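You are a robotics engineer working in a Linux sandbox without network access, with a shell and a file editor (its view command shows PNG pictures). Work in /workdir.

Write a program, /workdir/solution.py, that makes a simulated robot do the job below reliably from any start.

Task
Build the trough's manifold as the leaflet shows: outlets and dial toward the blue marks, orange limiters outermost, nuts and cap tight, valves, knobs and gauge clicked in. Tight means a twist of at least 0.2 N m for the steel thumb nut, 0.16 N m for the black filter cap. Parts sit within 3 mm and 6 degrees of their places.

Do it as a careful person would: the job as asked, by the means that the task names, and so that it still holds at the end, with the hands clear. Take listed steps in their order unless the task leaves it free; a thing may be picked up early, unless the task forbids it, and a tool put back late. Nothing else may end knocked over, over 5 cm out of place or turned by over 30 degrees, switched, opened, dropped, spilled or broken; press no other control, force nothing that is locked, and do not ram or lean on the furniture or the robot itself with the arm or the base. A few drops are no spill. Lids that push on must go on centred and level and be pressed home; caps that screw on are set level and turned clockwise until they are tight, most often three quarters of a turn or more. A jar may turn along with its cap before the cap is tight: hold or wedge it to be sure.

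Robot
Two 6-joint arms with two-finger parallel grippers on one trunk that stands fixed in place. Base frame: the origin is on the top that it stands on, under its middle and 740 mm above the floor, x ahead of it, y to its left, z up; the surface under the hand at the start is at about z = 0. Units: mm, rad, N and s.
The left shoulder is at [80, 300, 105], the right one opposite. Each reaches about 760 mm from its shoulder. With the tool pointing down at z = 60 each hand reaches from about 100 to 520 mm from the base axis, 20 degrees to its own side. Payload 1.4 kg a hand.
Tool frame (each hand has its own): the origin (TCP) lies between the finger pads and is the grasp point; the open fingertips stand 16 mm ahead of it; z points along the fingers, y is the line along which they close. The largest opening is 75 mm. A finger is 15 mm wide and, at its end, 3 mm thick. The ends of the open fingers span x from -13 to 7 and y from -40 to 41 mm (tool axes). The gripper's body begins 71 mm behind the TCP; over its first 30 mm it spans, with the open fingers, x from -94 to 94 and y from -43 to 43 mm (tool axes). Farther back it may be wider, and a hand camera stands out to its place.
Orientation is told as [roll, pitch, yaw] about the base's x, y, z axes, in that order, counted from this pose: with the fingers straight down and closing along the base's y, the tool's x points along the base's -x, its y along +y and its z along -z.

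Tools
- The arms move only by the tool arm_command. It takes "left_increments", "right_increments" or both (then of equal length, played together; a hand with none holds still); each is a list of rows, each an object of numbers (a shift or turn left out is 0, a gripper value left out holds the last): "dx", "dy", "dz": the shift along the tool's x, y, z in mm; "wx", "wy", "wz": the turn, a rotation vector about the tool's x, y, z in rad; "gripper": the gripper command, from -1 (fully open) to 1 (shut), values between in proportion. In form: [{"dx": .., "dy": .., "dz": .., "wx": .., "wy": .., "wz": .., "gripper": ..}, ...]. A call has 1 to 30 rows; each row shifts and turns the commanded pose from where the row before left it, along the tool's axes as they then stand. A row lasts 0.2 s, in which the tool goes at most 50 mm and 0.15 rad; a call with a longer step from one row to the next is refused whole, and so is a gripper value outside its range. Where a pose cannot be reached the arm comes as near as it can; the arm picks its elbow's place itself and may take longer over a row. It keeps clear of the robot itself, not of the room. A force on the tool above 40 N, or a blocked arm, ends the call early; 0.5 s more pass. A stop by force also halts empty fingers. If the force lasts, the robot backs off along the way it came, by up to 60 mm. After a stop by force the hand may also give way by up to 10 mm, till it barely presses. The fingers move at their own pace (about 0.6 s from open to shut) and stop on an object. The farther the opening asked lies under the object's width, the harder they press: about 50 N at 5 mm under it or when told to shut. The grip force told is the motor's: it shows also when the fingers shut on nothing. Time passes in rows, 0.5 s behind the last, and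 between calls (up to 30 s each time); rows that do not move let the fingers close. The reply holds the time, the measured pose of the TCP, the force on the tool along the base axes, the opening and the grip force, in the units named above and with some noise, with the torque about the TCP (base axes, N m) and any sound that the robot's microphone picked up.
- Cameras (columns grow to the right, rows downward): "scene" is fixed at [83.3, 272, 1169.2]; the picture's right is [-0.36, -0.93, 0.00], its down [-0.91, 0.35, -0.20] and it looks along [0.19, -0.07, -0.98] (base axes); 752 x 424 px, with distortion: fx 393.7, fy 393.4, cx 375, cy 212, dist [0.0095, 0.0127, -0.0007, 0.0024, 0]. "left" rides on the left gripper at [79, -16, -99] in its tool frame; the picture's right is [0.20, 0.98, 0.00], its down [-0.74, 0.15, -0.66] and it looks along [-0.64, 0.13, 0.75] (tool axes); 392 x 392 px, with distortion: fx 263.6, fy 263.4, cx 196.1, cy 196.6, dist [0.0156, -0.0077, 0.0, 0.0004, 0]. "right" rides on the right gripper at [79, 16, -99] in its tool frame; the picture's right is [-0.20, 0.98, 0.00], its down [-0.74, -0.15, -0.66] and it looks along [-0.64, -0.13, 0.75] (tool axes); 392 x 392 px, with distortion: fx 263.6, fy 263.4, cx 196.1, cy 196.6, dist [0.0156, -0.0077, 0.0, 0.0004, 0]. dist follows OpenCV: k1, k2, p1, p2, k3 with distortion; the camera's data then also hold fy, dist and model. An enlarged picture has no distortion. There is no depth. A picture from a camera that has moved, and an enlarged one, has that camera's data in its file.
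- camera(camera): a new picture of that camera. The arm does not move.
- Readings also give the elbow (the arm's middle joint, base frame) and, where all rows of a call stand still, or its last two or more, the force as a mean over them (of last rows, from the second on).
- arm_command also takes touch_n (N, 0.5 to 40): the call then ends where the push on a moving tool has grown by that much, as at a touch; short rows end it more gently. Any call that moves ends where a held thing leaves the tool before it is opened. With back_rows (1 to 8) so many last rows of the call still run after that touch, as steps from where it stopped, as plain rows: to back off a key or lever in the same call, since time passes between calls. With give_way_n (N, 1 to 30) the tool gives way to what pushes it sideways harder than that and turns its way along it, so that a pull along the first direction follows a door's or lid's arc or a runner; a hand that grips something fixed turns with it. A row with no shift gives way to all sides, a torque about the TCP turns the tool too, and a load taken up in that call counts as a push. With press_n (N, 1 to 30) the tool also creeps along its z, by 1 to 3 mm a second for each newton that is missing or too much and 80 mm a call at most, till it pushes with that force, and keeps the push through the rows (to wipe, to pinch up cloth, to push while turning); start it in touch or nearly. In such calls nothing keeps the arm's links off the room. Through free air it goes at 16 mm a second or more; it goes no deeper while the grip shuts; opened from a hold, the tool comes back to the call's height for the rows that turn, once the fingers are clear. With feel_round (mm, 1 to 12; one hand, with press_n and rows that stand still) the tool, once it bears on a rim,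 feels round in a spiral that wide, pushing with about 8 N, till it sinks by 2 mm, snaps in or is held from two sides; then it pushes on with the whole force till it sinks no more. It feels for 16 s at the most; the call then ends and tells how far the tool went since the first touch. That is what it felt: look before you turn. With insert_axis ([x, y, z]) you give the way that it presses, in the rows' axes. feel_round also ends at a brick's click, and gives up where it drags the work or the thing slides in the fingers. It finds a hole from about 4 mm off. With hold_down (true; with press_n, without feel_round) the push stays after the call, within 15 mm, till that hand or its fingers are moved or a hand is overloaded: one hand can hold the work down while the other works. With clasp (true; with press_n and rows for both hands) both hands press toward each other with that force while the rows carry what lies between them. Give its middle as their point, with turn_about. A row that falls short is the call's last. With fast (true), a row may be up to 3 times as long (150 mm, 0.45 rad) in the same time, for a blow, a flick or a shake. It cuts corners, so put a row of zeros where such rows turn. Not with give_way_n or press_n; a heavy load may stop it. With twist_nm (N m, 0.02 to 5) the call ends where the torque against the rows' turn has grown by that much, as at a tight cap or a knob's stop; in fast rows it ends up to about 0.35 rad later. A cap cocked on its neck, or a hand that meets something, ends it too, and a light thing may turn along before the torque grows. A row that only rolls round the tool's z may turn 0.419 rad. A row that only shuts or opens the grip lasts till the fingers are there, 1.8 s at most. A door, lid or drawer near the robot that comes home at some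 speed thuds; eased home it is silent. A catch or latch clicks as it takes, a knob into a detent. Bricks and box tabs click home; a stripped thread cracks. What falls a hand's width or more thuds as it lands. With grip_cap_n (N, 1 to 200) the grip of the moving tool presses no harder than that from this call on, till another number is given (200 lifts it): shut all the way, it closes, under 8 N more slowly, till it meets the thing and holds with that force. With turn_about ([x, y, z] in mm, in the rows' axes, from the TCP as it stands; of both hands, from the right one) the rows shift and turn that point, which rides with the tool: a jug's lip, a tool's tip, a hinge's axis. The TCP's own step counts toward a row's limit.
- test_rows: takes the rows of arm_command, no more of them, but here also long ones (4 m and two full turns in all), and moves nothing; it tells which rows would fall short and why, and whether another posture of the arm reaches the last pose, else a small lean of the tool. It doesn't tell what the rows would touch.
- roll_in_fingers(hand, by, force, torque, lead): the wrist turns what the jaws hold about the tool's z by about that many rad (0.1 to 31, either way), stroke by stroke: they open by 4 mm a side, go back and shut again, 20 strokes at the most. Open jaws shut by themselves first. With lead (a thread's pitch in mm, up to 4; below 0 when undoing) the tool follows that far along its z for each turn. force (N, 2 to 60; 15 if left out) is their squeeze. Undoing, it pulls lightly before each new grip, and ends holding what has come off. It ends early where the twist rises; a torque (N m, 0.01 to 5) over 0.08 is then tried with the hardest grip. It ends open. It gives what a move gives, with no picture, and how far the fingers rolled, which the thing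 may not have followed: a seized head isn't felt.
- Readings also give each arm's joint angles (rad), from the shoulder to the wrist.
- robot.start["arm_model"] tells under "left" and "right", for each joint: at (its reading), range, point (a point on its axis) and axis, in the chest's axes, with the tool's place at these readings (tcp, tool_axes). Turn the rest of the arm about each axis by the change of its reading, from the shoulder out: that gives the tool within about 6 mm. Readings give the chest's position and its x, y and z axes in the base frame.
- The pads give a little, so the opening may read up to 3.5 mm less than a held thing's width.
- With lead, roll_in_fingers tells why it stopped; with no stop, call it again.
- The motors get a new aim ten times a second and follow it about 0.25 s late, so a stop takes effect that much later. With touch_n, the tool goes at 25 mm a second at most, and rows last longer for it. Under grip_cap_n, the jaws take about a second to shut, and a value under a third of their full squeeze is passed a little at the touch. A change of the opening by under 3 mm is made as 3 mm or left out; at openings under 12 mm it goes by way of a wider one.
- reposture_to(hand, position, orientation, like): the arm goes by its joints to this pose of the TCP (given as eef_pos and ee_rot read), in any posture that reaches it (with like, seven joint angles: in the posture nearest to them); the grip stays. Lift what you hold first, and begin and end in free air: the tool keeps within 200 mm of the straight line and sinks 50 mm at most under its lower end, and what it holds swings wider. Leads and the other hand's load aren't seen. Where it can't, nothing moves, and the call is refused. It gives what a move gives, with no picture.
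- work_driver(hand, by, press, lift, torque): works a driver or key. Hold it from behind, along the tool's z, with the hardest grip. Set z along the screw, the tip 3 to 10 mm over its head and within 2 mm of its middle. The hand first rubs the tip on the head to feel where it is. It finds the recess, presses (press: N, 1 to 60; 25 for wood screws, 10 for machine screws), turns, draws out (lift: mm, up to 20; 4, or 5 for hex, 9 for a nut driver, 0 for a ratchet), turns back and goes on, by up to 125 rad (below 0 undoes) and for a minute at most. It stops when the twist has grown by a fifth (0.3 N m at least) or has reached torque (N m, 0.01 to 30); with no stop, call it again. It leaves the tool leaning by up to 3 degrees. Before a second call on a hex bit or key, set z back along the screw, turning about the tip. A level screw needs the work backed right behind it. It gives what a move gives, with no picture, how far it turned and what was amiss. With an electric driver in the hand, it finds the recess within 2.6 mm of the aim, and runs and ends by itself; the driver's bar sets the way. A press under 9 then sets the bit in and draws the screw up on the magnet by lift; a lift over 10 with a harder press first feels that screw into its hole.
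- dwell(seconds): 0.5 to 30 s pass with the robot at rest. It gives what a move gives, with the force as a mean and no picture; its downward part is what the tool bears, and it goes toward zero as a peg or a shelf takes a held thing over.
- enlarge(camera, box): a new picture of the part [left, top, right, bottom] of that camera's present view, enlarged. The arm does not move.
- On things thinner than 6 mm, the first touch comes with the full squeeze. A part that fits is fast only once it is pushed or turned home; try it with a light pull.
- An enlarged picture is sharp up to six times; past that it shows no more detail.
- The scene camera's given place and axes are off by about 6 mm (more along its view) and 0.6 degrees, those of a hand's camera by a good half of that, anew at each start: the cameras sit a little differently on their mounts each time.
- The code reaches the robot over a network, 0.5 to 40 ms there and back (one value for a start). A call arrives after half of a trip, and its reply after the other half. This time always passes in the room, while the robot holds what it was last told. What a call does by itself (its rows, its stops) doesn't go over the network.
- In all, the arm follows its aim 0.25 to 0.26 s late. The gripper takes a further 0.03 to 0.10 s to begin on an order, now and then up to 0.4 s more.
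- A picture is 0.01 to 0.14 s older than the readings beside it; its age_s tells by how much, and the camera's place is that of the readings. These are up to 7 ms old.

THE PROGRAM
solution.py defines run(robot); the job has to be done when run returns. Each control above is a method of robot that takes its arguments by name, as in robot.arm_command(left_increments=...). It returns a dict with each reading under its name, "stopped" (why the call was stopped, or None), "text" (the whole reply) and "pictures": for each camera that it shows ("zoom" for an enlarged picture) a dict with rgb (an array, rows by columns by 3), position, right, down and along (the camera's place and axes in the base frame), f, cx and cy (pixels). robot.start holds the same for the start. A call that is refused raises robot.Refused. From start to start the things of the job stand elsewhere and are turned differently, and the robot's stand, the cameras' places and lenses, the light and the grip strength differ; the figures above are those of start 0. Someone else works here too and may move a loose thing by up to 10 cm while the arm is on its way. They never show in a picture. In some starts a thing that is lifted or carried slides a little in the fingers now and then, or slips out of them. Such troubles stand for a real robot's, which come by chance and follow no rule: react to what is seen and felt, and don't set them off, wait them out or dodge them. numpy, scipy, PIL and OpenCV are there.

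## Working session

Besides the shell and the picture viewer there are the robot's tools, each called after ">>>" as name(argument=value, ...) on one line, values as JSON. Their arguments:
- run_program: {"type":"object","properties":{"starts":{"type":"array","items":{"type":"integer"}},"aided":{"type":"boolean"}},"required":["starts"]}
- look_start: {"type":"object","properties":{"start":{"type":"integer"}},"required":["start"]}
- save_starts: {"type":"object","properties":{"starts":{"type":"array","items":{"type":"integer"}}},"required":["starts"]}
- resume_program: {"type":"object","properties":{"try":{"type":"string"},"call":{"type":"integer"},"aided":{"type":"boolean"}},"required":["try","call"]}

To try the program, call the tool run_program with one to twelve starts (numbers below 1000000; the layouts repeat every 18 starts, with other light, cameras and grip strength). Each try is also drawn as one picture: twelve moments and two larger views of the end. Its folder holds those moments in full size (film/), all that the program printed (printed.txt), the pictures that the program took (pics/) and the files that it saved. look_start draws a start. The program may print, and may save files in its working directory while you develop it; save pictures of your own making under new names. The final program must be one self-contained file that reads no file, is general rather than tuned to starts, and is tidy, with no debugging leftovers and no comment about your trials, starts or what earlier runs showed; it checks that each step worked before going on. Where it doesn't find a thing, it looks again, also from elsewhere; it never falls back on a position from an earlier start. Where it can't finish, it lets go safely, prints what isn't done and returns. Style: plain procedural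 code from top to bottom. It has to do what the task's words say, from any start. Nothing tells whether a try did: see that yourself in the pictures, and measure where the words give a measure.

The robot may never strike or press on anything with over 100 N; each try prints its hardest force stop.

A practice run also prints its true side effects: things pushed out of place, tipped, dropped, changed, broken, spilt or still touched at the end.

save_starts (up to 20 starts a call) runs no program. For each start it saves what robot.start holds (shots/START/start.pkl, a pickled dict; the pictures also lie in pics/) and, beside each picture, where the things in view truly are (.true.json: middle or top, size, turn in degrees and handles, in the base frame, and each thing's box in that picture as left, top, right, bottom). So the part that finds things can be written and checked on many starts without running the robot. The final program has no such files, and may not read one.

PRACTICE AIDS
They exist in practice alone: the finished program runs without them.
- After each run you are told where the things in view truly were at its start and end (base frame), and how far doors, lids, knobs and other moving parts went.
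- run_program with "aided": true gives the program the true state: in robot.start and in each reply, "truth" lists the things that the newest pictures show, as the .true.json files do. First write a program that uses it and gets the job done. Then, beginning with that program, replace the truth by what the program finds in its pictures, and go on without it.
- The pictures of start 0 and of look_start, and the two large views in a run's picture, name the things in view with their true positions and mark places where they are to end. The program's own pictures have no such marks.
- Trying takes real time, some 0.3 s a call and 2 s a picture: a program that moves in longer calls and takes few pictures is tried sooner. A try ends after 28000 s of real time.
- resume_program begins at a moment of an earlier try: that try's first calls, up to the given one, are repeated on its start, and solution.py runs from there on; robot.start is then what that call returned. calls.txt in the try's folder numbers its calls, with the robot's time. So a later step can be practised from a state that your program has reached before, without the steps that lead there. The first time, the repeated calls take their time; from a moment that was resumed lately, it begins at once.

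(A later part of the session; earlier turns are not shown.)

```bash
cd /workdir && cat src/p7*.py src/p8*.py
```

```text
# ---------------------------------------------------------------- choosing grips

# For each kind: its width in the fingers, the squeeze, and how far up it the fingertips end from above.
GRIPS = {"limiter": (15.7, 25, 9), "knob": (35, 50, 4), "cap": (37, 24, 13), "filter": (19, 20, 26),
         "valve": (24, 50, 13), "nut": (25, 45, 19.5), "gauge": (40, 50, 34), "pipe": (24.6, 50, 31)}
# How far up its axis the fingers cross a part that lies, and how far past the axis their tips go.
CROSSING = {"limiter": (12, 2), "knob": (10, 4), "cap": (18, 5.5), "filter": (28, 3),
            "valve": (19, 5.5), "nut": (27.5, 5.5), "gauge": (42, 5.5)}
GAUGE_THICK, HOVER = 21.4, 42


def grip(point, lean, depth, width, cost, frame=np.eye(3)):
    """The tool's pose in a part's axes, its fingertips by depth past a point; lean 0 comes from above."""
    R = frame @ rot(1, -np.radians(lean)) @ DOWN
    return Record(p=point + R[:, 2] * (depth - 16), R=R, width=width, least=width, play=16, cost=cost)


def flipped(grips):
    """The grips, and the same with the camera on the other side."""
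    return grips + [Record(**dict(vars(g), R=g.R @ rot(2, np.pi))) for g in grips]


def grips_for(part):
    """The grips that suit the way in which a part rests."""
    kind, (width, _, tips), tall = part.kind, GRIPS[part.kind], SIZES[part.kind][0]
    if kind == "pipe":
        return [grip(np.array([0, OUTLET_Y[0], tips + abs(lean) / 7]), lean, 0, width,
                     0.9 * np.sin(yaw) ** 2 + abs(lean) / 60, rot(2, yaw))
                for yaw in np.radians(np.arange(0, 360, 15)) for lean in (0, -12, -24, 12, 24)]
    if is_upright(part.R):
        return [grip((tips + 5 + 5.5 * np.sin(np.radians(abs(lean)))) * Z, lean, 5, width, abs(lean) / 25)
                for lean in (0, -10, -20, -30, -38, -45, 10, 20, 30, 38, 45, 52)]
    crossing, depth = CROSSING[kind]
    if is_upright(-part.R):
        width = 15 if kind == "nut" else width
        return flipped([grip((tall - crossing) * Z, lean, depth, width, 0) for lean in range(115, 156, 5)])
    if kind == "gauge" and abs(part.R[2, 1]) > 0.7:
        return flipped([grip(crossing * Z, lean, depth, GAUGE_THICK, 0, ON_RIM.T) for lean in range(35, 130, 5)])
    grips = [grip(crossing * Z, lean, depth, width, 0) for lean in range(35, 130, 5)]
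    if kind == "gauge":
        grips += [grip(crossing * Z, lean, depth, width, 0.1, rot(0, spin))
                  for lean in range(45, 136, 15) for spin in (-0.9, -0.45, 0.45, 0.9)]
    else:
        grips += [grip(tall / 2 * Z, lean, 4.5, tall, 0.6, rot(0, np.pi / 2)) for lean in range(38, 143, 13)]
    return flipped(grips)


def rough_grips(part, count=6000):
    """Random pinches from any side, which hold a part well enough to get it out of a tight place."""
    uniform, tall = world.random.uniform, SIZES[part.kind][0]
    turns = rot(2, uniform(-np.pi, np.pi, count)) @ rot(1, uniform(-1.3, 1.3, count))
    turns = part.R.T @ turns @ rot(0, uniform(-0.6, 0.6, count)) @ DOWN
    points, grips = edges_of(SHAPES[part.kind], 99 * Z, 4)[0], []
    for R, (height, depth, spare) in zip(turns, uniform([0.15 * tall, 0, 0], [0.9 * tall, 5, 8], (count, 3))):
        across, skew = (points - height * Z) @ R[:, 1], min(abs(R[2, 1]), 1.5 * length(R[:2, 1]))
        p = height * Z + R[:, 1] * (across.max() + across.min()) / 2 + R[:, 2] * (depth - 16)
        grips.append(Record(p=p, R=R, width=np.ceil((np.ptp(across) + spare) / 2) * 2, least=10, play=7,
                            cost=2 * skew ** 2 + (5 - depth) / 12 + (8 - spare) / 16 + abs(height / tall - 0.6)))
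    return grips


def is_upright(R):
    return R[2, 2] > 0.8


def has_fallen_over(part):
    """Whether a part has to be set on the bench another way up before it can be used."""
    return is_upright(-part.R) or RESTING[part.kind][0][0] == 0 and not is_upright(part.R)


def spun(p, R, step=10):
    """A pose, turned about its own z in steps, with no cost for any of them."""
    turns = R @ rot(2, np.radians(np.arange(0, 360, step)))
    return Record(p=np.tile(p, (len(turns), 1)), R=turns, cost=np.zeros(len(turns)))


def only(p, R):
    return Record(p=p[None], R=R[None], cost=np.zeros(1))


def same_poses(part):
    """The poses that can't be told from the part's own."""
    if part.kind in ("pipe", "gauge"):
        return only(part.p, part.R)
    if abs(part.R[2, 2]) > 0.8:
        return spun(part.p, part.R)
    spins = np.array([0, -0.18, 0.18, -0.36, 0.36])
    return Record(p=np.tile(part.p, (5, 1)), R=part.R @ rot(2, spins), cost=1.5 * abs(spins))


def sight_is_barred(arm, p, R):
    """For each tool pose, whether the leaflet hides the fingertips' place from the camera as the hand comes near."""
    tips, eye = p + 12 * R[..., 2], p + R @ (arm.mount_p - HOVER * Z)
    return room_gaps(np.linspace(tips, eye, 6)[1:]).min(0) < 0


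def merits(arm, part, poses, grips, play):
    """For each pose of a part and each grip: how well the arm can come down to it, from above 0 to 3.

    After setbacks chance has a say in it, so that other grips get their turn.
    """
    merit = np.zeros((len(poses.p), len(grips)))
    for width in {g.width for g in grips}:
        some = [i for i, g in enumerate(grips) if g.width == width]
        p = poses.p[:, None] + apply(poses.R[:, None], [grips[i].p for i in some])
        R = poses.R[:, None] @ np.array([grips[i].R for i in some])
        q = solve(arm, p, R)
        margin = joint_margin(arm, q)
        good = margin > 0.025
        if good.any():
            q = np.linspace(q[good], over(arm, q[good], HOVER), 3)
            gap = clearance(arm, q, width + play, skip=[part]).min(0)
            room = clearance(arm, q[0] - SHOULDER_JOINT * 0.02, width + play + 8, skip=[part])
            value = 1 + np.minimum(margin[good] / 0.25, q[0, :, 2] / 0.6 - 0.6).clip(0, 1)
            value += np.minimum(room / 9, gap / 2.5).clip(0, 1) - sight_is_barred(arm, p[good], R[good])
            merit[np.ix_(np.arange(len(p)), some)] += np.bincount(np.flatnonzero(good), value * (gap > 0.8),
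                                                                  good.size).reshape(good.shape)
    costs = poses.cost[:, None] + [g.cost for g in grips]
    costs = costs + world.unrest * (world.random.random(merit.shape) + world.random.random() - 0.5)
    return np.where(merit > 0, np.maximum(merit - costs, 0.01), 0)


def best_move(arm, part, starts, goals, grips):
    """The best way for an arm to take a part from one of the starts to one of the goals, or None."""
    taking = merits(arm, part, starts, grips, grips[0].play)
    usable = np.argsort(-taking.max(0))[:min(taking.any(0).sum(), 120)]
    if not len(usable):
        return None
    taking, grips = taking[:, usable], [grips[i] for i in usable]
    setting = merits(arm, part, goals, grips, 8)
    if is_upright(goals.R[0]) and not is_upright(starts.R[0]):
        setting *= [abs(g.R[2, 1]) < 0.01 for g in grips]
    if goals.p[0, 2] > BOARD_TOP and part.kind in ("nut", "limiter"):
        setting *= np.interp([unit(g.p + g.R @ arm.mount_p)[2] for g in grips], [0.35, 0.6], [0.4, 1])
    merit = np.minimum(taking.max(0), setting.max(0)) * (0.7 + 0.05 * (taking.max(0) + setting.max(0)))
    if not merit.any():
        return None
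    g = merit.argmax()
    i, j = taking[:, g].argmax(), setting[:, g].argmax()
    return Record(arm=arm, part=part, grip=grips[g], merit=merit[g],
                  start=(starts.p[i], starts.R[i]), goal=(goals.p[j], goals.R[j]))


def best_of(moves):
    return max(filter(None, moves), key=lambda move: move.merit, default=None)


def direct_move(part, goals):
    return best_of(best_move(arm, part, same_poses(part), goals, grips_for(part)) for arm in world.arms)


def free_spots(part):
    """Points of the bench with room for a part, the roomiest first."""
    points = GRID[::8, ::8].reshape(-1, 3)
    points = points[on_bench(points) & (points[:, 0] > 130)]
    room = np.minimum(block_gaps(points + 5 * Z, obstacles([part])), room_gaps(points + 99 * Z))
    room = np.minimum(room, 70) - 0.12 * abs(np.min([length(points - arm.base) for arm in world.arms], 0) - 310)
    spots = []
    for i in np.argsort(-room):
        if room[i] > 22 and all(length(points[i] - spot) > 55 for spot in spots):
            spots.append(points[i])
    return spots


def rough_move(part):
    """A move that only gets a part out onto open bench, the same way up as it is, or None."""
    middle, grips = middle_of(part.kind, part.p, part.R), rough_grips(part)
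    spots, turns = np.array(free_spots(part)[:10]), rot(2, np.arange(6) * np.pi / 3)
    places = spots[:, None] + apply(turns, part.p - middle * [1, 1, 0] - ground_under(middle) * Z)
    goals = Record(p=places.reshape(-1, 3), R=np.tile(turns @ part.R, (len(spots), 1, 1)),
                   cost=np.arange(6 * len(spots)) / 200)
    return best_of(best_move(arm, part, only(part.p, part.R), goals, grips) for arm in world.arms)


def relay_move(part, goals):
    """A move to a free spot on the bench from which the part can then be taken on, or None.

    A part that has fallen over is turned by nearly a quarter turn, and drops the rest of the way by itself.
    """
    starts, grips, best, ways = same_poses(part), grips_for(part), None, RESTING[part.kind]
    able = [(arm, [g for g, fits in zip(grips, merits(arm, part, starts, grips, 16).any(0)) if fits])
            for arm in world.arms]
    tilt, height = ways[0]
    if has_fallen_over(part):
        tilt, height = (100, ways[1][1] + 4) if is_upright(-part.R) else (12, height + 3)
    for count, spot in enumerate(free_spots(part)[:40]):
        for p, R in resting_poses(part.kind, spot, tilt, height)[::2]:
            staged = Record(**dict(vars(part), p=p, R=R))
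            move = best_of(best_move(arm, part, starts, same_poses(staged), some) for arm, some in able if some)
            if move and (best is None or move.merit > best.merit):
                world.parts[:] = [staged if other is part else other for other in world.parts]
                onward = move if is_upright(-part.R) else direct_move(staged, goals)
                world.parts[:] = [part if other is staged else other for other in world.parts]
                if onward:
                    move.merit = min(move.merit, onward.merit)
                    best = best_of([best, move])
        if best and best.merit > 2 - count / 20:
            break
    return best


# ---------------------------------------------------------------- taking parts

def levelled(R):
    """A lying part's axes, turned about its z so that its x points down."""
    return R @ rot(2, heading(-R[2]))


def note_rest(part, p, R):
    """Keeps where a part rests on the bench."""
    if part.kind == "pipe":
        R = rot(2, heading(R[:, 0]))
    elif abs(R[2, 2]) > 0.95 and part.kind != "gauge":
        R = np.eye(3) if R[2, 2] > 0 else DOWN
    elif part.kind == "gauge" and abs(R[2, 1]) > 0.7:
        R = levelled(R) @ ON_RIM
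    elif abs(R[2, 2]) < 0.8:
        R = levelled(R)
    part.p, part.R, part.seat, part.trusted = p, R, None, False


def close_up_of(arm, kind, p, R, spare):
    if kind == "pipe":
        return close_up(arm, p + R @ [0, OUTLET_Y[0], 40], 110)
    return close_up(arm, middle_of(kind, p, R), length(SIZES[kind]) / 2 + spare)


def seen_at(arm, kind, p, R, within=8, covers=(), height_doubt=1.5):
    """The fit of a part in a close-up of the pose at which it is expected."""
    view = close_up_of(arm, kind, p, R, 6 + within)
    tilt = 0.012 if abs(R[2, 2]) > 0.95 else 0.04
    fit = find_shape(view, SHAPES[kind], [(p, R)], within, [6, 6, height_doubt, tilt, tilt, 0.1], covers)
    trace("  see", kind, fit.p - p, round(fit.share, 2), round(fit.colour, 2), round(fit.count))
    return fit


def lose(part, last):
    """Notes that a part is somewhere near the place where it last was."""
    part.p, part.last = None, last * [1, 1, 0]


def photograph(point):
    """Takes new photos of the bench round a point."""
    world.photos = []
    forget_looks()
    for arm in world.arms:
        sweep(arm, bench_cells(point, 300), 4, world.pipe)


def search(part):
    """Looks for a part that is not where it was, first near that place, then all over. Tells whether it is found."""
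    if part.kind == "pipe":
        photograph(part.last)
        find_pipe()
        return True
    forget_looks()
    near, far = sorted(world.arms, key=lambda arm: length(arm.base - part.last))
    for arm, radius, count in [(near, 40, 2), (far, 40, 1), (near, 200, 4), (far, 200, 3),
                               (near, 2000, 12), (far, 2000, 12)]:
        world.sightings = []
        sweep(arm, bench_cells(part.last, radius), count, part)
        for sighting in sorted(world.sightings, key=lambda s: -s.weight):
            p, R = sighted_pose(sighting)
            if sighting.kind == part.kind and not is_known(middle_of(part.kind, p, R)):
                trace("  found", part.kind, p, sighting.tilt, [(s.tilt, round(s.weight)) for s in world.sightings])
                note_rest(part, p, R)
                part.trusted = length((p - part.last)[:2]) < 10
                return True
    return False


def gripped(pose, grip):
    """The tool's pose for a grip on a part at a pose."""
    return pose[0] + pose[1] @ grip.p, pose[1] @ grip.R


def come_near(arm, p, R, opening=None):
    """Takes the hand to a little way before a pose, from where its camera sees what lies there."""
    backs = np.array([p - back * R[:, 2] + lift * Z for back, lift in ((42, 4), (30, 16), (15, 30))])
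    q, gap = room_for(arm, backs, R, max(arm.width, opening or 0), load_balls(arm))
    q = q[(gap > 3) & (joint_margin(arm, q) > 0.01) & (q[:, 2] > BENT)]
    goal = q[0] if len(q) else over(arm, solve(arm, p, R), HOVER)
    travel(arm, goal, opening)
    settle(arm, goal)
    rest(0.5)


def come_down(arm, p, R):
    poise(arm, p, R, 8, 2)
    sink(arm, p[2])
    trace("  down", (arm.p - p) @ R)


def shut_on(arm, part, width, least=None):
    """Shuts the fingers and checks that they have met something of that width, or at least so wide."""
    set_opening(arm, 0, GRIPS[part.kind][1])
    trace("  gripped", part.kind, arm.width, arm.squeeze)
    if not (least or width) - 4 < arm.width + 1.5 < width + 4:
        raise Trouble("the fingers missed the %s" % part.kind)


def take(move):
    """Looks at a part from near by, grips it and lifts it.

    A part that does not show from there is gripped only once a search has found it in that same place.
    """
    arm, part, grip = move.arm, move.part, move.grip
    trace(part.kind, arm.name, round(move.merit, 1), part.p, round(tilt_of(part.R)), round(tilt_of(move.goal[1])), round(tilt_of(-move.start[1] @ move.grip.R)), round(tilt_of(-move.goal[1] @ move.grip.R)), world.reply["t"])
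    come_near(arm, *gripped(move.start, grip), grip.width + grip.play)
    fit = seen_at(arm, part.kind, part.p, part.R)
    before = part.R
    if fit.share > 0.55 and fit.count > 45:
        note_rest(part, fit.p, fit.R)
    elif not part.trusted:
        lose(part, part.p)
        raise Trouble("the %s is not where it had been" % part.kind)
    start = part.p, part.R @ before.T @ move.start[1]
    come_down(arm, *gripped(start, grip))
    lose(part, part.p)
    shut_on(arm, part, grip.width, grip.least)
    arm.held = Record(part=part, p=(start[0] - arm.p) @ arm.R, R=arm.R.T @ start[1],
                      width=arm.width, grip=grip, origin=start)
    rise(arm, HOVER)
    rest(0.5)
    measure_held(arm)


def held_pose(arm):
    return arm.p + arm.R @ arm.held.p, arm.R @ arm.held.R


def hand_pose(arm, p, R):
    """The tool's pose that puts the held part at a pose."""
    R = R @ arm.held.R.T
    return p - R @ arm.held.p, R


def is_empty(arm):
    return arm.width < 0.5 * arm.held.width


def measure_held(arm):
    """Sees how the part sits in the fingers, in which it may have slid or turned. Tells whether it showed."""
    held, kind = arm.held, arm.held.part.kind
    if is_empty(arm):
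        raise Trouble("the %s slipped out of the fingers" % kind)
    view = close_up_of(arm, kind, *held_pose(arm), 12)
    view.p, view.R = (view.p - view.tool_p) @ view.tool_R, view.tool_R.T @ view.R
    view.tool_p, view.tool_R = np.zeros(3), np.eye(3)
    spread = [3, 3, 3, 0.03, 0.06, 0.03]
    fit = find_shape(view, SHAPES[kind], [(held.p, held.R)], 6, spread)
    if fit.share < 0.7:
        turns = rot(1, np.arange(-0.6, 0.61, 0.15))
        slid = find_shape(view, SHAPES[kind], [(12 * Z + T @ (held.p - 12 * Z), T @ held.R) for T in turns], 14, spread)
        fit = slid if slid.share > fit.share + 0.08 else fit
    trace("  held", fit.p - held.p, (turn_vector(fit.R @ held.R.T) * 1000).round(), round(fit.share, 2), round(fit.count), arm.width)
    if fit.share > 0.45:
        held.p, held.R = fit.p, fit.R
    return fit.share > 0.45


# ---------------------------------------------------------------- setting parts down

def let_go(arm, spare=11):
    """Opens the fingers a little and goes up."""
    if arm.held:
        part = arm.held.part
        part.p, part.R = held_pose(arm)
    if arm.squeeze > 4:
        set_opening(arm, min(arm.width + spare, 75))
    arm.held = None
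    rise(arm, HOVER)
    rest(0.5)


def lay_down(arm, p, R):
    """Sets the held part on the bench, where it may roll and so has to be looked for anew."""
    part, planned = arm.held.part, gripped((p, R), arm.held.grip)
    travel(arm, over(arm, solve(arm, *planned), HOVER))
    rest(0.5)
    measure_held(arm)
    hand_p, hand_R = hand_pose(arm, p, R)
    if room_for(arm, hand_p[None], hand_R, arm.width + 8, skip=[part])[1][0] < -2:
        hand_p, hand_R = planned
    poise(arm, hand_p, hand_R, 8, 5)
    sink(arm, hand_p[2] - 1.5, tries=2)
    let_go(arm, 15)
    lose(part, part.p)


def fetch(parts, goals):
    """Gets one of these parts into a hand that can take it to one of the goals. Returns that move."""
    for _ in range(6):
        found = [part for part in parts if part.p is not None or search(part)]
        move = best_of(direct_move(part, goals) for part in found if not has_fallen_over(part))
        relay = None
        if move is None or move.merit < 1.5:
            relay = best_of(relay_move(part, goals) for part in ([move.part] if move else found))
        if move is None and relay is None:
            relay = best_of(rough_move(part) for part in found)
        if relay and (move is None or relay.merit > move.merit + 0.3):
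            take(relay)
            lay_down(relay.arm, *relay.goal)
        elif move:
            take(move)
            return move
        else:
            break
    raise Trouble("no %s can be taken to its place" % parts[0].kind)


# ---------------------------------------------------------------- setting parts in

# For each kind: how far past the rim of its site the hand takes it, and the depth that shows it to be in.
DEPTHS = {"pipe": (24, 18), "nut": (10, 7.5), "filter": (18, 12), "cap": (4.5, 3.8),
          "limiter": (7, 5.3), "valve": (6, 4.3), "knob": (8, 5.5), "gauge": (6, 4.3)}


def assembly(with_board=False):
    """All that has been set on the board and can be seen, as (shape, p, R)."""
    built = [(SHAPES[part.kind], part.p, part.R) for part in world.parts if part.placed and part.kind != "limiter"]
    return built + [(SHAPES["board"], world.board.p, world.board.R)] * with_board


def site_at(y, z):
    """A point on the line through the studs, with the shape of the things round it."""
    point, R = on_board(0, y, z), world.board.R
    things = assembly(with_board=y in LUG_Y or not world.pipe.placed)
    form = joined([(form, (p - point) @ R, R.T @ axes) for form, p, axes in things], 200)
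    return Record(form=form, p=point, R=R, expected=point, doubt=5, radius=52, feet=np.zeros((1, 3)))


def measure_site(arm, site, cover):
    """Corrects a site's pose by a close-up, to agree with where this hand is taken to be. Tells whether it is known."""
    view = close_up(arm, site.p, site.radius)
    spread = [site.doubt, site.doubt, min(site.doubt, 2), 0.005, 0.005, 0.007]
    fit = find_shape(view, site.form, [(site.expected, world.board.R)], 2 * site.doubt, spread, [cover])
    trace("  site", fit.p - site.p, (turn_vector(fit.R @ site.R.T) * 1000).round(), round(fit.share, 2), round(fit.count))
    if fit.share > 0.45 and fit.count * fit.share > 14:
        site.p, site.R = fit.p, fit.R
        if site.doubt > 1:
            site.expected, site.doubt = fit.p, 1
    return site.doubt == 1


def find_site(arm, site, cover):
    if not measure_site(arm, site, cover):
        world.board.in_doubt = True
        raise Trouble("the board is not where it had been")


def depths_in(arm, site):
    """How far each foot of the held part has gone below a site."""
    p, R = held_pose(arm)
    return (site.p - p + site.feet @ (site.R - R).T)[:, 2]


def rock(arm):
    """Turns the held pipe to and fro about the upright, so that a lug that bears on its stud slips over it."""
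    turns = rot(2, 0.09 * np.sin(np.arange(1, 25) * np.pi / 6) * np.linspace(0.6, 1, 24))
    glide(arm, solve(arm, arm.p, turns @ arm.R), push=0.7 * WEIGHTS["pipe"])


def stir(arm):
    """Slides the held part to and fro every way under a light push, so that it drops in."""
    steps = np.arange(1, 49)
    way = apply(rot(2, steps * np.pi / 24), X) * 4 * np.sin(steps * np.pi / 3)[:, None]
    glide(arm, solve(arm, arm.p + way, arm.R), push=2.5)


def lower_in(arm, site, depth):
    """Lowers the held part by depth into a site, as far as it goes lightly. Returns the depth reached."""
    entry = depth if depth < 7.5 else 6
    sink(arm, arm.p[2] + depths_in(arm, site).mean() - entry, tries=2)
    trace("  entry", depths_in(arm, site))
    if depths_in(arm, site).min() > 3 and depth > entry + 1:
        glide(arm, line_to(arm, arm.p + (depths_in(arm, site).mean() - depth) * Z, step=4), push=1, stride=5)
        trace("  depth", depths_in(arm, site))
    return depths_in(arm, site).min()


def set_in(arm, site, R):
    """Lowers the held part into a site, and tries anew where it stays on the rim or slips down beside it."""
    kind, bias = arm.held.part.kind, np.zeros(3)
    depth, needed = DEPTHS[kind]
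    come_near(arm, *hand_pose(arm, site.p, R))
    for offset in (0, 0, 2 * X, -2 * X, 2 * Y, -2 * Y):
        for within in (4, 1):
            if not measure_held(arm):
                raise Trouble("the %s sits badly in the fingers" % kind)
            find_site(arm, site, (SHAPES[kind], *held_pose(arm)))
            poise(arm, *hand_pose(arm, site.p + bias + offset, site.R @ world.board.R.T @ R), 7, within)
        reached = lower_in(arm, site, depth)
        if reached < needed:
            trace("  stir")
            rock(arm) if kind == "pipe" else stir(arm)
            reached = lower_in(arm, site, depth)
        aside = (held_pose(arm)[0] - site.p - bias) * [1, 1, 0]
        trace("  aside", aside[:2])
        if reached > needed and length(aside) < 4.5:
            return
        bias -= 3.5 * unit(aside) * (reached > needed)
        rise(arm, 14 + depths_in(arm, site).max())
        needed -= 0.3
    raise Trouble("the %s does not go in" % kind)
```

```bash
cd /workdir && cat src/p9*.py dev/dbg.py
```

```text
# ---------------------------------------------------------------- setting parts on their sites

# For each kind, from the board's top: the rim that its foot passes, where the foot then rests, and where it ends.
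HEIGHTS = {"pipe": (24, 0, 0), "nut": (24, 11.5, 4.3), "filter": (53, 26, 26), "cap": (53, 48.7, 44),
           "limiter": (54, 26, 26), "valve": (54, 46, 45), "knob": (82, 73, 72), "gauge": (54, 46, 45)}


def stand(part, y, height):
    """Notes that a part stands upright on the line through the studs."""
    yaw = heading(part.R[:, 0]) if part.kind == "gauge" else heading(world.board.R[:, 0])
    part.seat, part.p, part.R = (y, height), on_board(0, y, height), rot(2, yaw)


def seen_standing(arm, part, site):
    """Tells whether a part shows on its measured site, and notes its height and its turn there."""
    (y, height), (_, loose, home) = part.seat, HEIGHTS[part.kind]
    fit = seen_at(arm, part.kind, site.p, part.R, 5, [(site.form, site.p, site.R)], 3)
    ray = unit(fit.p - camera_pose(arm, arm.read)[0])
    off = fit.p - site.p
    off -= ray * (off[:2] @ ray[:2]) / (ray[:2] @ ray[:2] + 0.05)
    trace("  stands", off, round(height + off[2], 1), round(tilt_of(fit.R), 1), round(np.degrees(heading(fit.R[:, 0] @ site.R)), 1))
    shows = fit.share > 0.5 and (fit.count > 20 if part.kind == "limiter" else fit.colour > 0.15)
    if not (shows and length(off[:2]) < 2.5 and home - 4 < height + off[2] < loose + 4):
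        return False
    part.R = world.board.R @ site.R.T @ fit.R
    stand(part, y, height + off[2])
    site.p = site.p + off[2] * Z
    return True


def seen_stuck(arm, part, site):
    """Tells whether a part that should have dropped in shows askew in its socket's mouth, and notes it there."""
    form, foot = SHAPES[part.kind], site.p + (HEIGHTS[part.kind][0] - 5 - part.seat[1]) * Z
    poses = [(foot, turn(0.15 * way)) for way in (0 * X, X, -X, Y, -Y)]
    fit = find_shape(close_up_of(arm, part.kind, foot, site.R, 14), form, poses, 5, [3, 3, 3, 0.15, 0.15, 0.1],
                     [(site.form, site.p, site.R)])
    trace("  stuck?", fit.p - foot, round(tilt_of(fit.R)), round(fit.share, 2), round(fit.colour, 2), round(fit.count))
    if is_clear(fit):
        part.p, part.R, part.seat, part.trusted = fit.p, fit.R, None, True
    return is_clear(fit)


def check_standing(part, arm=None, highest=np.inf):
    """Makes sure that a part stands on its site, by a look from where the hand is and by others if need be."""
    for from_way in [None] * (arm is not None) + [Z, unit(Z - 0.6 * X)]:
        arm = arm if from_way is None else look_at(part.p, 150, from_way)
        site = site_at(*part.seat)
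        if measure_site(arm, site, (SHAPES[part.kind], part.p, part.R)) and seen_standing(arm, part, site):
            if part.seat[1] < highest:
                return
        elif part.kind in ("limiter", "filter") and seen_stuck(arm, part, site):
            raise Trouble("the %s has stuck in the mouth of its socket" % part.kind)
    if part.seat[1] < highest:
        world.board.in_doubt = site.doubt > 1
        lose(part, part.p)
    raise Trouble("the %s does not sit in its place" % part.kind)


def set_on(step):
    """Brings a part to its site and lets go of it there."""
    rim, loose, _ = HEIGHTS[step.kind]
    goals = spun(on_board(0, step.y, rim - DEPTHS[step.kind][0]), world.board.R)
    move = fetch(loose_parts(step.kind, step.colour), goals)
    set_in(move.arm, site_at(step.y, rim), move.goal[1])
    let_go(move.arm)
    step.part, step.arm = move.part, move.arm
    stand(step.part, step.y, loose)


def set_pipe_on(step):
    """Sets the pipe over both studs, its outlets toward the blue marks."""
    pipe = world.pipe
    arm = fetch([pipe], only(world.board.p, world.board.R)).arm
    site = site_at(0, HEIGHTS["pipe"][0])
    site.radius, site.feet = 150, np.outer(LUG_Y, Y)
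    p, R = hand_pose(arm, site.p, site.R)
    sight = R @ arm.mount_R[:, 2] @ site.R
    too_flat = np.arctan2(sight[0], -sight[2]) - 0.7
    if too_flat > 0.1:
        come_near(arm, p + 15 * Z, turn(too_flat * site.R[:, 1]) @ R)
        find_site(arm, site, (SHAPES["pipe"], *held_pose(arm)))
    set_in(arm, site, world.board.R)
    let_go(arm)
    stand(pipe, 0, 0)
    for y in LUG_Y:
        arm, site = look_at(on_board(0, y, 10), 170, unit(Z - 0.7 * X)), site_at(y, 0)
        site.radius = 80
        find_site(arm, site, (SHAPES["pipe"], pipe.p, pipe.R))
        form = joined([(SHAPES["pipe"], -y * Y, np.eye(3))])
        fit = find_shape(close_up(arm, site.p, 80), form, [(site.p, site.R)], 8, [4, 4, 2, 0.01, 0.01, 0.02])
        trace("  lug", fit.p - site.p, round(fit.share, 2), round(fit.count))
        if fit.share < 0.45 or length(fit.p - site.p) > 5.5:
            raise Trouble("the pipe does not lie over both studs")
    step.part = pipe


# ---------------------------------------------------------------- screwing and pressing

YAW_STEP = 0.13
# For each threaded kind: its pitch, the turn in rad that is more than enough, and the twist in N m that it needs.
THREADS = {"nut": (1.0, 70, 0.2), "cap": (1.5, 35, 0.16)}


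def from_above(part, foot, yaws, lean=0.0):
    """The tool's poses for gripping a standing part from above."""
    R = rot(2, yaws) @ rot(1, lean) @ DOWN
    return foot + (GRIPS[part.kind][2] + 5) * Z - 11 * R[..., 2], R


def turning_runs(part, foot, width, leans=(0, -0.15, 0.15, -0.3, 0.3)):
    """The runs of yaws through which an open hand can turn clockwise round a standing part."""
    runs = []
    for arm in world.arms:
        for lean in leans:
            yaws = heading(foot - arm.base) + np.arange(2, -2.01, -YAW_STEP)
            q, gap = room_for(arm, *from_above(part, foot, yaws, lean), width + 11, skip=[part])
            margin = joint_margin(arm, q)
            ends = np.flatnonzero(np.diff(np.r_[False, (gap > 1.5) & (margin > 0.04), False]))
            ease = np.minimum(gap / 9, 1) + np.minimum(margin / 0.3, 1) - length(foot - arm.base) / 500
            ease += world.unrest * world.random.random(len(yaws)) - 5 * abs(lean)
            runs += [Record(arm=arm, lean=lean, yaws=yaws[a:b], ease=ease[a:b]) for a, b in ends.reshape(-1, 2)]
    if not runs:
        raise Trouble("no hand can reach the %s from above" % part.kind)
    return runs


def come_over(run, part, yaw, width):
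    """Brings the open hand over a standing part and sees its site. Returns where the part's foot is.

    A part that does not show from there is looked for once; if it is nowhere else, the grip will tell.
    """
    come_near(run.arm, *from_above(part, part.p, yaw, run.lean), width + 11)
    site = site_at(*part.seat)
    find_site(run.arm, site, (SHAPES[part.kind], part.p, part.R))
    if not seen_standing(run.arm, part, site) and not part.trusted:
        part.trusted = True
        check_standing(part)
        return come_over(run, part, yaw, width)
    return site.p


def twist_of(arm):
    """The twist against a clockwise turn in N m, as told and as the lag of the roll joint shows it."""
    return np.array([world.reply[arm.name + "_ft_torque"][2], (arm.aim - arm.read)[5] * STIFFNESS[5] / 1000])


def turn_stroke(arm, part, p, yaws, lowest):
    """Turns the open hand back, grips and turns clockwise. Returns how often the twist was felt to be enough.

    The grip point p follows the part: down its thread, and sideways to where it has drawn the hand.
    """
    (width, _, _), (pitch, _, needed) = GRIPS[part.kind], THREADS[part.kind]
    path = solve(arm, p, rot(2, yaws) @ DOWN)
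    glide(arm, np.vstack([path[path[:, 5] < arm.q[5]][::-1], path[:2]]))
    if length(arm.p - p) > 2.5:
        settle(arm, path[1])
        glide(arm, path[2:3])
    idle, felt, places = twist_of(arm), 0, [p.copy()]
    trace("   idle", arm.p - p)
    shut_on(arm, part, width)
    for piece in np.array_split(yaws[3:], len(yaws) // 8 + 1):
        p[2] = max(p[2] - pitch * len(piece) * YAW_STEP / (2 * np.pi), lowest)
        try:
            glide(arm, solve(arm, p, rot(2, piece) @ DOWN), push=2)
        except Trouble:
            felt += (twist_of(arm) - idle)[0] > 1.1 * needed
            break
        trace("   twist", (twist_of(arm) - idle) * 100, idle * 100, arm.p - p)
        places.append(arm.p)
        felt += (twist_of(arm) - idle).min() > 1.1 * needed
        if felt == 2:
            break
    set_opening(arm, width + 11)
    p[:2] += 0.5 * (np.mean(places, 0) - p)[:2]
    return felt


def screw_tight(part):
    """Turns a nut or the cap down until it sits on its seat and the twist is enough."""
    width, home, enough = GRIPS[part.kind][0], HEIGHTS[part.kind][2], THREADS[part.kind][1]
    runs = turning_runs(part, on_board(0, part.seat[0], home), width, [0])
    run = max(runs, key=lambda run: len(run.yaws) + run.ease.mean() + 9 * world.unrest * world.random.random())
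    arm, yaws = run.arm, run.yaws
    trace("screw", part.kind, arm.name, len(yaws))
    if len(yaws) < 7:
        raise Trouble("there is no room to turn the %s" % part.kind)
    p, R = from_above(part, come_over(run, part, np.median(yaws), width), np.median(yaws))
    lowest, felt = p[2] - part.seat[1] + home, 0
    come_down(arm, p, R)
    for _ in range(int(enough / YAW_STEP / (len(yaws) - 3))):
        felt += turn_stroke(arm, part, p, yaws, lowest)
        if felt >= 2:
            break
    let_go(arm)
    stand(part, part.seat[0], home + p[2] - lowest)
    if felt < 2:
        raise Trouble("the %s is not tight" % part.kind)
    check_standing(part, arm, home + 2.7)


def press_home(arm, part):
    """Presses the gripped part down until it clicks, tries it with a light pull and lets go."""
    q, world.heard = arm.q.copy(), ""
    for force in (8, 14, 20, 25, 30, 34):
        push_down(arm, q, force)
        clicked = "snap" in world.heard or "click" in world.heard
        if clicked:
            break
    push_down(arm, q, 0)
    q, height = arm.q.copy(), arm.p[2]
    push_down(arm, q, -3)
    fast = arm.p[2] - height < 1.8
    trace("  pressed", force, clicked, round(arm.p[2] - height, 1))
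    push_down(arm, q, 0)
    let_go(arm)
    if "pop" in world.heard or not (clicked or fast):
        raise Trouble("the %s did not click in" % part.kind)
    check_standing(part, arm)


def click_in(part):
    """Grips a valve or knob from above and presses it home."""
    width = GRIPS[part.kind][0]
    run = max(turning_runs(part, part.p, width), key=lambda run: run.ease.max())
    yaw = run.yaws[run.ease.argmax()]
    come_down(run.arm, *from_above(part, come_over(run, part, yaw, width), yaw, run.lean))
    shut_on(run.arm, part, width)
    press_home(run.arm, part)


# ---------------------------------------------------------------- the gauge

def find_dial(gauge):
    """Looks at one face of the standing gauge, and makes its x point out of the white dial."""
    head = gauge.p + 42 * Z
    arm = look_at(head, 170, unit(0.8 * Z - gauge.R[:, 0] * np.sign(gauge.R[0, 0] + 1e-9)))
    site = site_at(*gauge.seat)
    find_site(arm, site, (SHAPES["gauge"], gauge.p, gauge.R))
    if not seen_standing(arm, gauge, site):
        check_standing(gauge)
        raise Trouble("the gauge was not seen")
    view = close_up(arm, site.p + 42 * Z, 30)
    side = unit(view.p - head) @ gauge.R[:, 0]
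    rings = apply(rot(0, np.arange(60) * np.pi / 30), np.array([[[10.8, 0, 9]], [[9.7, 0, 19]]]) * np.sign(side))
    pixels = project(view, site.p + 42 * Z + rings @ gauge.R.T)
    face, bezel = np.median(sample(hues_of(view.rgb), pixels)[..., 2], 1)
    trace("  dial", round(side, 2), round(face - bezel, 2))
    if abs(side) < 0.3:
        raise Trouble("the gauge's face was not seen")
    if (face > bezel + 0.5) != (side > 0):
        gauge.R = gauge.R @ rot(2, np.pi)


def dial_miss(gauge):
    """The turn that would bring the dial toward the blue marks."""
    return wrap(heading(-world.board.R[:, 0]) - heading(gauge.R[:, 0]))


def gauge_grips(gauge):
    """The ways to grip the standing gauge across its faces or its rim, and how far each can turn it."""
    grips = []
    for run in turning_runs(gauge, gauge.p, 40):
        for width, quarter in ((GAUGE_THICK, 1), (40, 0)):
            for yaw in heading(gauge.R[:, 0]) + np.arange(quarter - 6, 7, 2) * np.pi / 2:
                if run.yaws[-1] <= yaw <= run.yaws[0]:
                    for miss in dial_miss(gauge) + np.array([-2, 0, 2]) * np.pi:
                        by = np.clip(yaw + miss, run.yaws[-1], run.yaws[0]) - yaw
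                        cost = 9 * abs(miss - by) + 0.1 * abs(by) + width / 100 - 0.1 * run.ease.mean()
                        grips.append(Record(run=run, yaw=yaw, width=width, by=by, cost=cost))
    if not grips:
        raise Trouble("no hand can turn the gauge")
    return grips


def aim_gauge(gauge):
    """Turns the gauge in its socket until the dial faces the marks, then presses it home."""
    find_dial(gauge)
    for _ in range(6):
        grip = min(gauge_grips(gauge), key=lambda grip: grip.cost)
        arm, lean, before = grip.run.arm, grip.run.lean, dial_miss(gauge)
        foot = come_over(grip.run, gauge, grip.yaw, grip.width)
        trace("gauge", arm.name, round(grip.yaw, 2), lean, round(grip.by, 2), round(before, 3), round(dial_miss(gauge), 3))
        come_down(arm, *from_above(gauge, foot, grip.yaw - wrap(dial_miss(gauge) - before), lean))
        shut_on(arm, gauge, grip.width)
        yaws = grip.yaw + np.linspace(0, grip.by, int(abs(grip.by) / YAW_STEP) + 2)
        glide(arm, solve(arm, *from_above(gauge, foot, yaws[1:], lean)))
        gauge.R = rot(2, grip.by + wrap(dial_miss(gauge) - before)) @ gauge.R
        if abs(dial_miss(gauge)) < 0.02:
            press_home(arm, gauge)
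            break
        let_go(arm)
    else:
        raise Trouble("the gauge does not turn")
    find_dial(gauge)
    if abs(dial_miss(gauge)) > 0.08:
        raise Trouble("the dial does not face the marks")


# ---------------------------------------------------------------- the job

def leaflet_steps():
    order = [("pipe", "brass", 0)] + [("nut", "grey", y) for y in LUG_Y]
    order += [("filter", "grey", FILTER_Y), ("cap", "black", FILTER_Y)]
    order += [("limiter", colour, y) for colour, y in zip(("orange", "green", "green", "orange"), OUTLET_Y)]
    order += [("valve", "grey", y) for y in OUTLET_Y] + [("knob", "blue", y) for y in OUTLET_Y]
    order += [("gauge", "black", GAUGE_Y)]
    return [Record(kind=kind, colour=colour, y=y, part=None) for kind, colour, y in order]


def do_step(step):
    """Sets a part on its site, unless it stands there already, and fastens it."""
    if step.part is not None and step.part.p is None and not search(step.part):
        stand(step.part, step.y, HEIGHTS[step.kind][1])
    if step.part is None or step.part.seat is None:
        step.part = None
        set_pipe_on(step) if step.kind == "pipe" else set_on(step)
    if step.kind in THREADS:
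        screw_tight(step.part)
    elif step.kind in ("valve", "knob"):
        click_in(step.part)
    elif step.kind == "gauge":
        aim_gauge(step.part)
    elif step.kind != "pipe":
        check_standing(step.part, None if world.unrest else step.arm)
    stand(step.part, step.y, HEIGHTS[step.kind][2])
    step.part.placed = True


def find_board_again():
    """Finds the board with all that stands on it after it has been moved."""
    before = world.board
    photograph(before.p)
    find_board()
    measure_board()
    for part in world.parts:
        if part.p is not None and part.seat and length(part.p - before.p - before.R @ np.r_[0, part.seat]) < 1:
            part.p, part.R = on_board(0, *part.seat), world.board.R @ before.R.T @ part.R


def free_hands():
    """Leaves both hands empty and in free air; what is still held goes back to where it was taken."""
    rest(1.5)
    for arm in world.arms:
        if arm.held and is_empty(arm):
            lose(arm.held.part, arm.p)
            arm.held = None
        if clearance(arm, arm.q, arm.width, load_balls(arm)) < 15:
            rise(arm, HOVER) if arm.held else let_go(arm)
        if arm.held:
            lay_down(arm, *arm.held.origin)


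def persist(action, *arguments):
    """Does something, and begins it anew from a safe state where it goes wrong."""
    for attempt in range(10):
        world.unrest = min(0.25 * attempt, 1)
        try:
            if attempt:
                free_hands()
                if world.board is not None and world.board.in_doubt:
                    find_board_again()
            return action(*arguments)
        except (Trouble, ValueError, world.robot.Refused) as trouble:
            print("Setback:", trouble)
    raise Trouble("too many setbacks")


def stand_clear():
    free_hands()
    for arm in world.arms:
        park(arm)


def run(robot):
    set_up(robot)
    steps = leaflet_steps()
    try:
        persist(survey)
        while steps:
            persist(do_step, steps[0])
            steps.pop(0)
        print("The manifold is built.")
    except Trouble:
        print("Not done:", ", ".join("%s %s" % (step.colour, step.kind) for step in steps))
    try:
        persist(stand_clear)
    except Trouble:
        print("The hands could not be drawn back.")


# ================= development only
import pickle, time, os, glob, traceback
np.set_printoptions(precision=1, suppress=True, linewidth=200)
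LOG, MOVES = [], []
_out = open('trace.txt', 'w', buffering=1)
_print = print
def trace(*a): _print(*a, file=_out)
SAID = []
class Stop(Exception): pass
def print(*a):
    _print(*a, '@%d' % world.reply['t']); trace('!!', *a, '@', world.reply['t'], 'pic', len(LOG)); SAID.append(str(a[-1]))
    if a[0] == 'Setback:' and not isinstance(a[1], Trouble): trace(traceback.format_exc())
    if a[0] == 'Setback:' and (len(SAID) > 3 and len(set(SAID[-4:])) == 1 or world.reply['t'] > 3600): raise Stop()
_view_of = view_of
def view_of(arm, picture):
    v = _view_of(arm, picture)
    pic = dict(picture); pic['rgb'] = cv2.imencode('.jpg', picture['rgb'], [cv2.IMWRITE_JPEG_QUALITY, 97, cv2.IMWRITE_JPEG_SAMPLING_FACTOR, cv2.IMWRITE_JPEG_SAMPLING_FACTOR_444])[1]
    LOG.append(dict(arm=arm.name, pic=pic, width=arm.width, errors=arm.errors.copy(), wood=arm.wood.copy(), t=world.reply['t'], tag=getattr(world, 'tag', None),
                    held=arm.held and (arm.held.part.kind, arm.held.p, arm.held.R)))
    v.index = len(LOG) - 1
    return v
_close_up = close_up
def close_up(*a, **k):
    v = _close_up(*a, **k); LOG[-1]['range'] = v.range
    return v
_find_shape = find_shape
def find_shape(view, form, poses, within, spread, covers=(), tries=3):
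    fit = _find_shape(view, form, poses, within, spread, covers, tries)
    LOG[view.index].setdefault('fits', []).append(dict(form=form, poses=poses if len(poses) < 12 else poses[:1], within=within, spread=spread, covers=covers, fit=fit, cam=(view.p, view.R, view.tool_p, view.tool_R)))
    if world.pipe is not None: _out.write('#%d' % view.index)
    return fit
_take_readings = take_readings
def take_readings(reply):
    _take_readings(reply)
    MOVES.append(dict({k: v for k, v in reply.items() if k != 'pictures'}, aims=[a.aim for a in world.arms], reads=[a.read for a in world.arms], tag=getattr(world, 'tag', None)))
    for l in reply['text'].split('\n'):
        if l.startswith('heard'): trace('   ', l)
def frozen():
    return {k: v for k, v in vars(world).items() if k not in ('robot', 'photos', 'heard')}
def save():
    pickle.dump(dict(world=frozen(), log=LOG, moves=MOVES), open('log.pkl', 'wb'))
def _key(r): return np.r_[r['t'], r['left_eef_pos'], r['right_eef_pos']]
def checkpoint(name):
    rest(0.5)
    run = os.path.basename(os.getcwd())
    trace('=== CHECKPOINT', name, 't', world.reply['t'], 'cpu', round(time.process_time()))
    pickle.dump((_key(world.reply), pickle.dumps(frozen())), open(f'/workdir/ck/{run}_{name}.pkl', 'wb'))
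def begin(robot):
    """True if resumed"""
    if robot.start.get('t', 0) < 1:
        set_up(robot); return False
    found = [(pickle.load(open(f, 'rb')), f) for f in sorted(glob.glob('/workdir/ck/*_%s_*.pkl' % os.path.basename(os.getcwd()).split('_')[1]))[::-1]]
    (key, data), f = min(found, key=lambda x: length(x[0][0] - _key(robot.start)))
    _print('resumed', f, length(key - _key(robot.start)).round(1))
    assert length(key - _key(robot.start)) < 3
    vars(world).update(pickle.loads(data)); world.robot = robot; world.photos = []; world.heard = ''
    for arm in world.arms:
        arm.told.side = arm.side; arm.parked = PARKED * [arm.side, 1, 1, 1, 1, 1]
        for k, v in dict(looks=[], refused=[], came_from=arm.q).items(): vars(arm).setdefault(k, v)
    take_readings(robot.start)
    return True
LIMIT = 99
def run(robot):
    try:
        if not begin(robot):
            world.steps = leaflet_steps(); persist(survey)
        done = 0
        while world.steps and done < LIMIT:
            checkpoint('%02d%s' % (18 - len(world.steps), world.steps[0].kind))
            persist(do_step, world.steps[0]); world.steps.pop(0); done += 1
        checkpoint('%02dend' % (18 - len(world.steps)))
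        print('BUILT' if not world.steps else 'LIMIT')
    except (Trouble, Stop):
        print('NOT DONE', len(world.steps), world.steps[0].kind)
    except Exception:
        print(traceback.format_exc()[-700:])
    finally:
        save()
    try: persist(stand_clear)
    except (Trouble, Stop): print('not clear')
```

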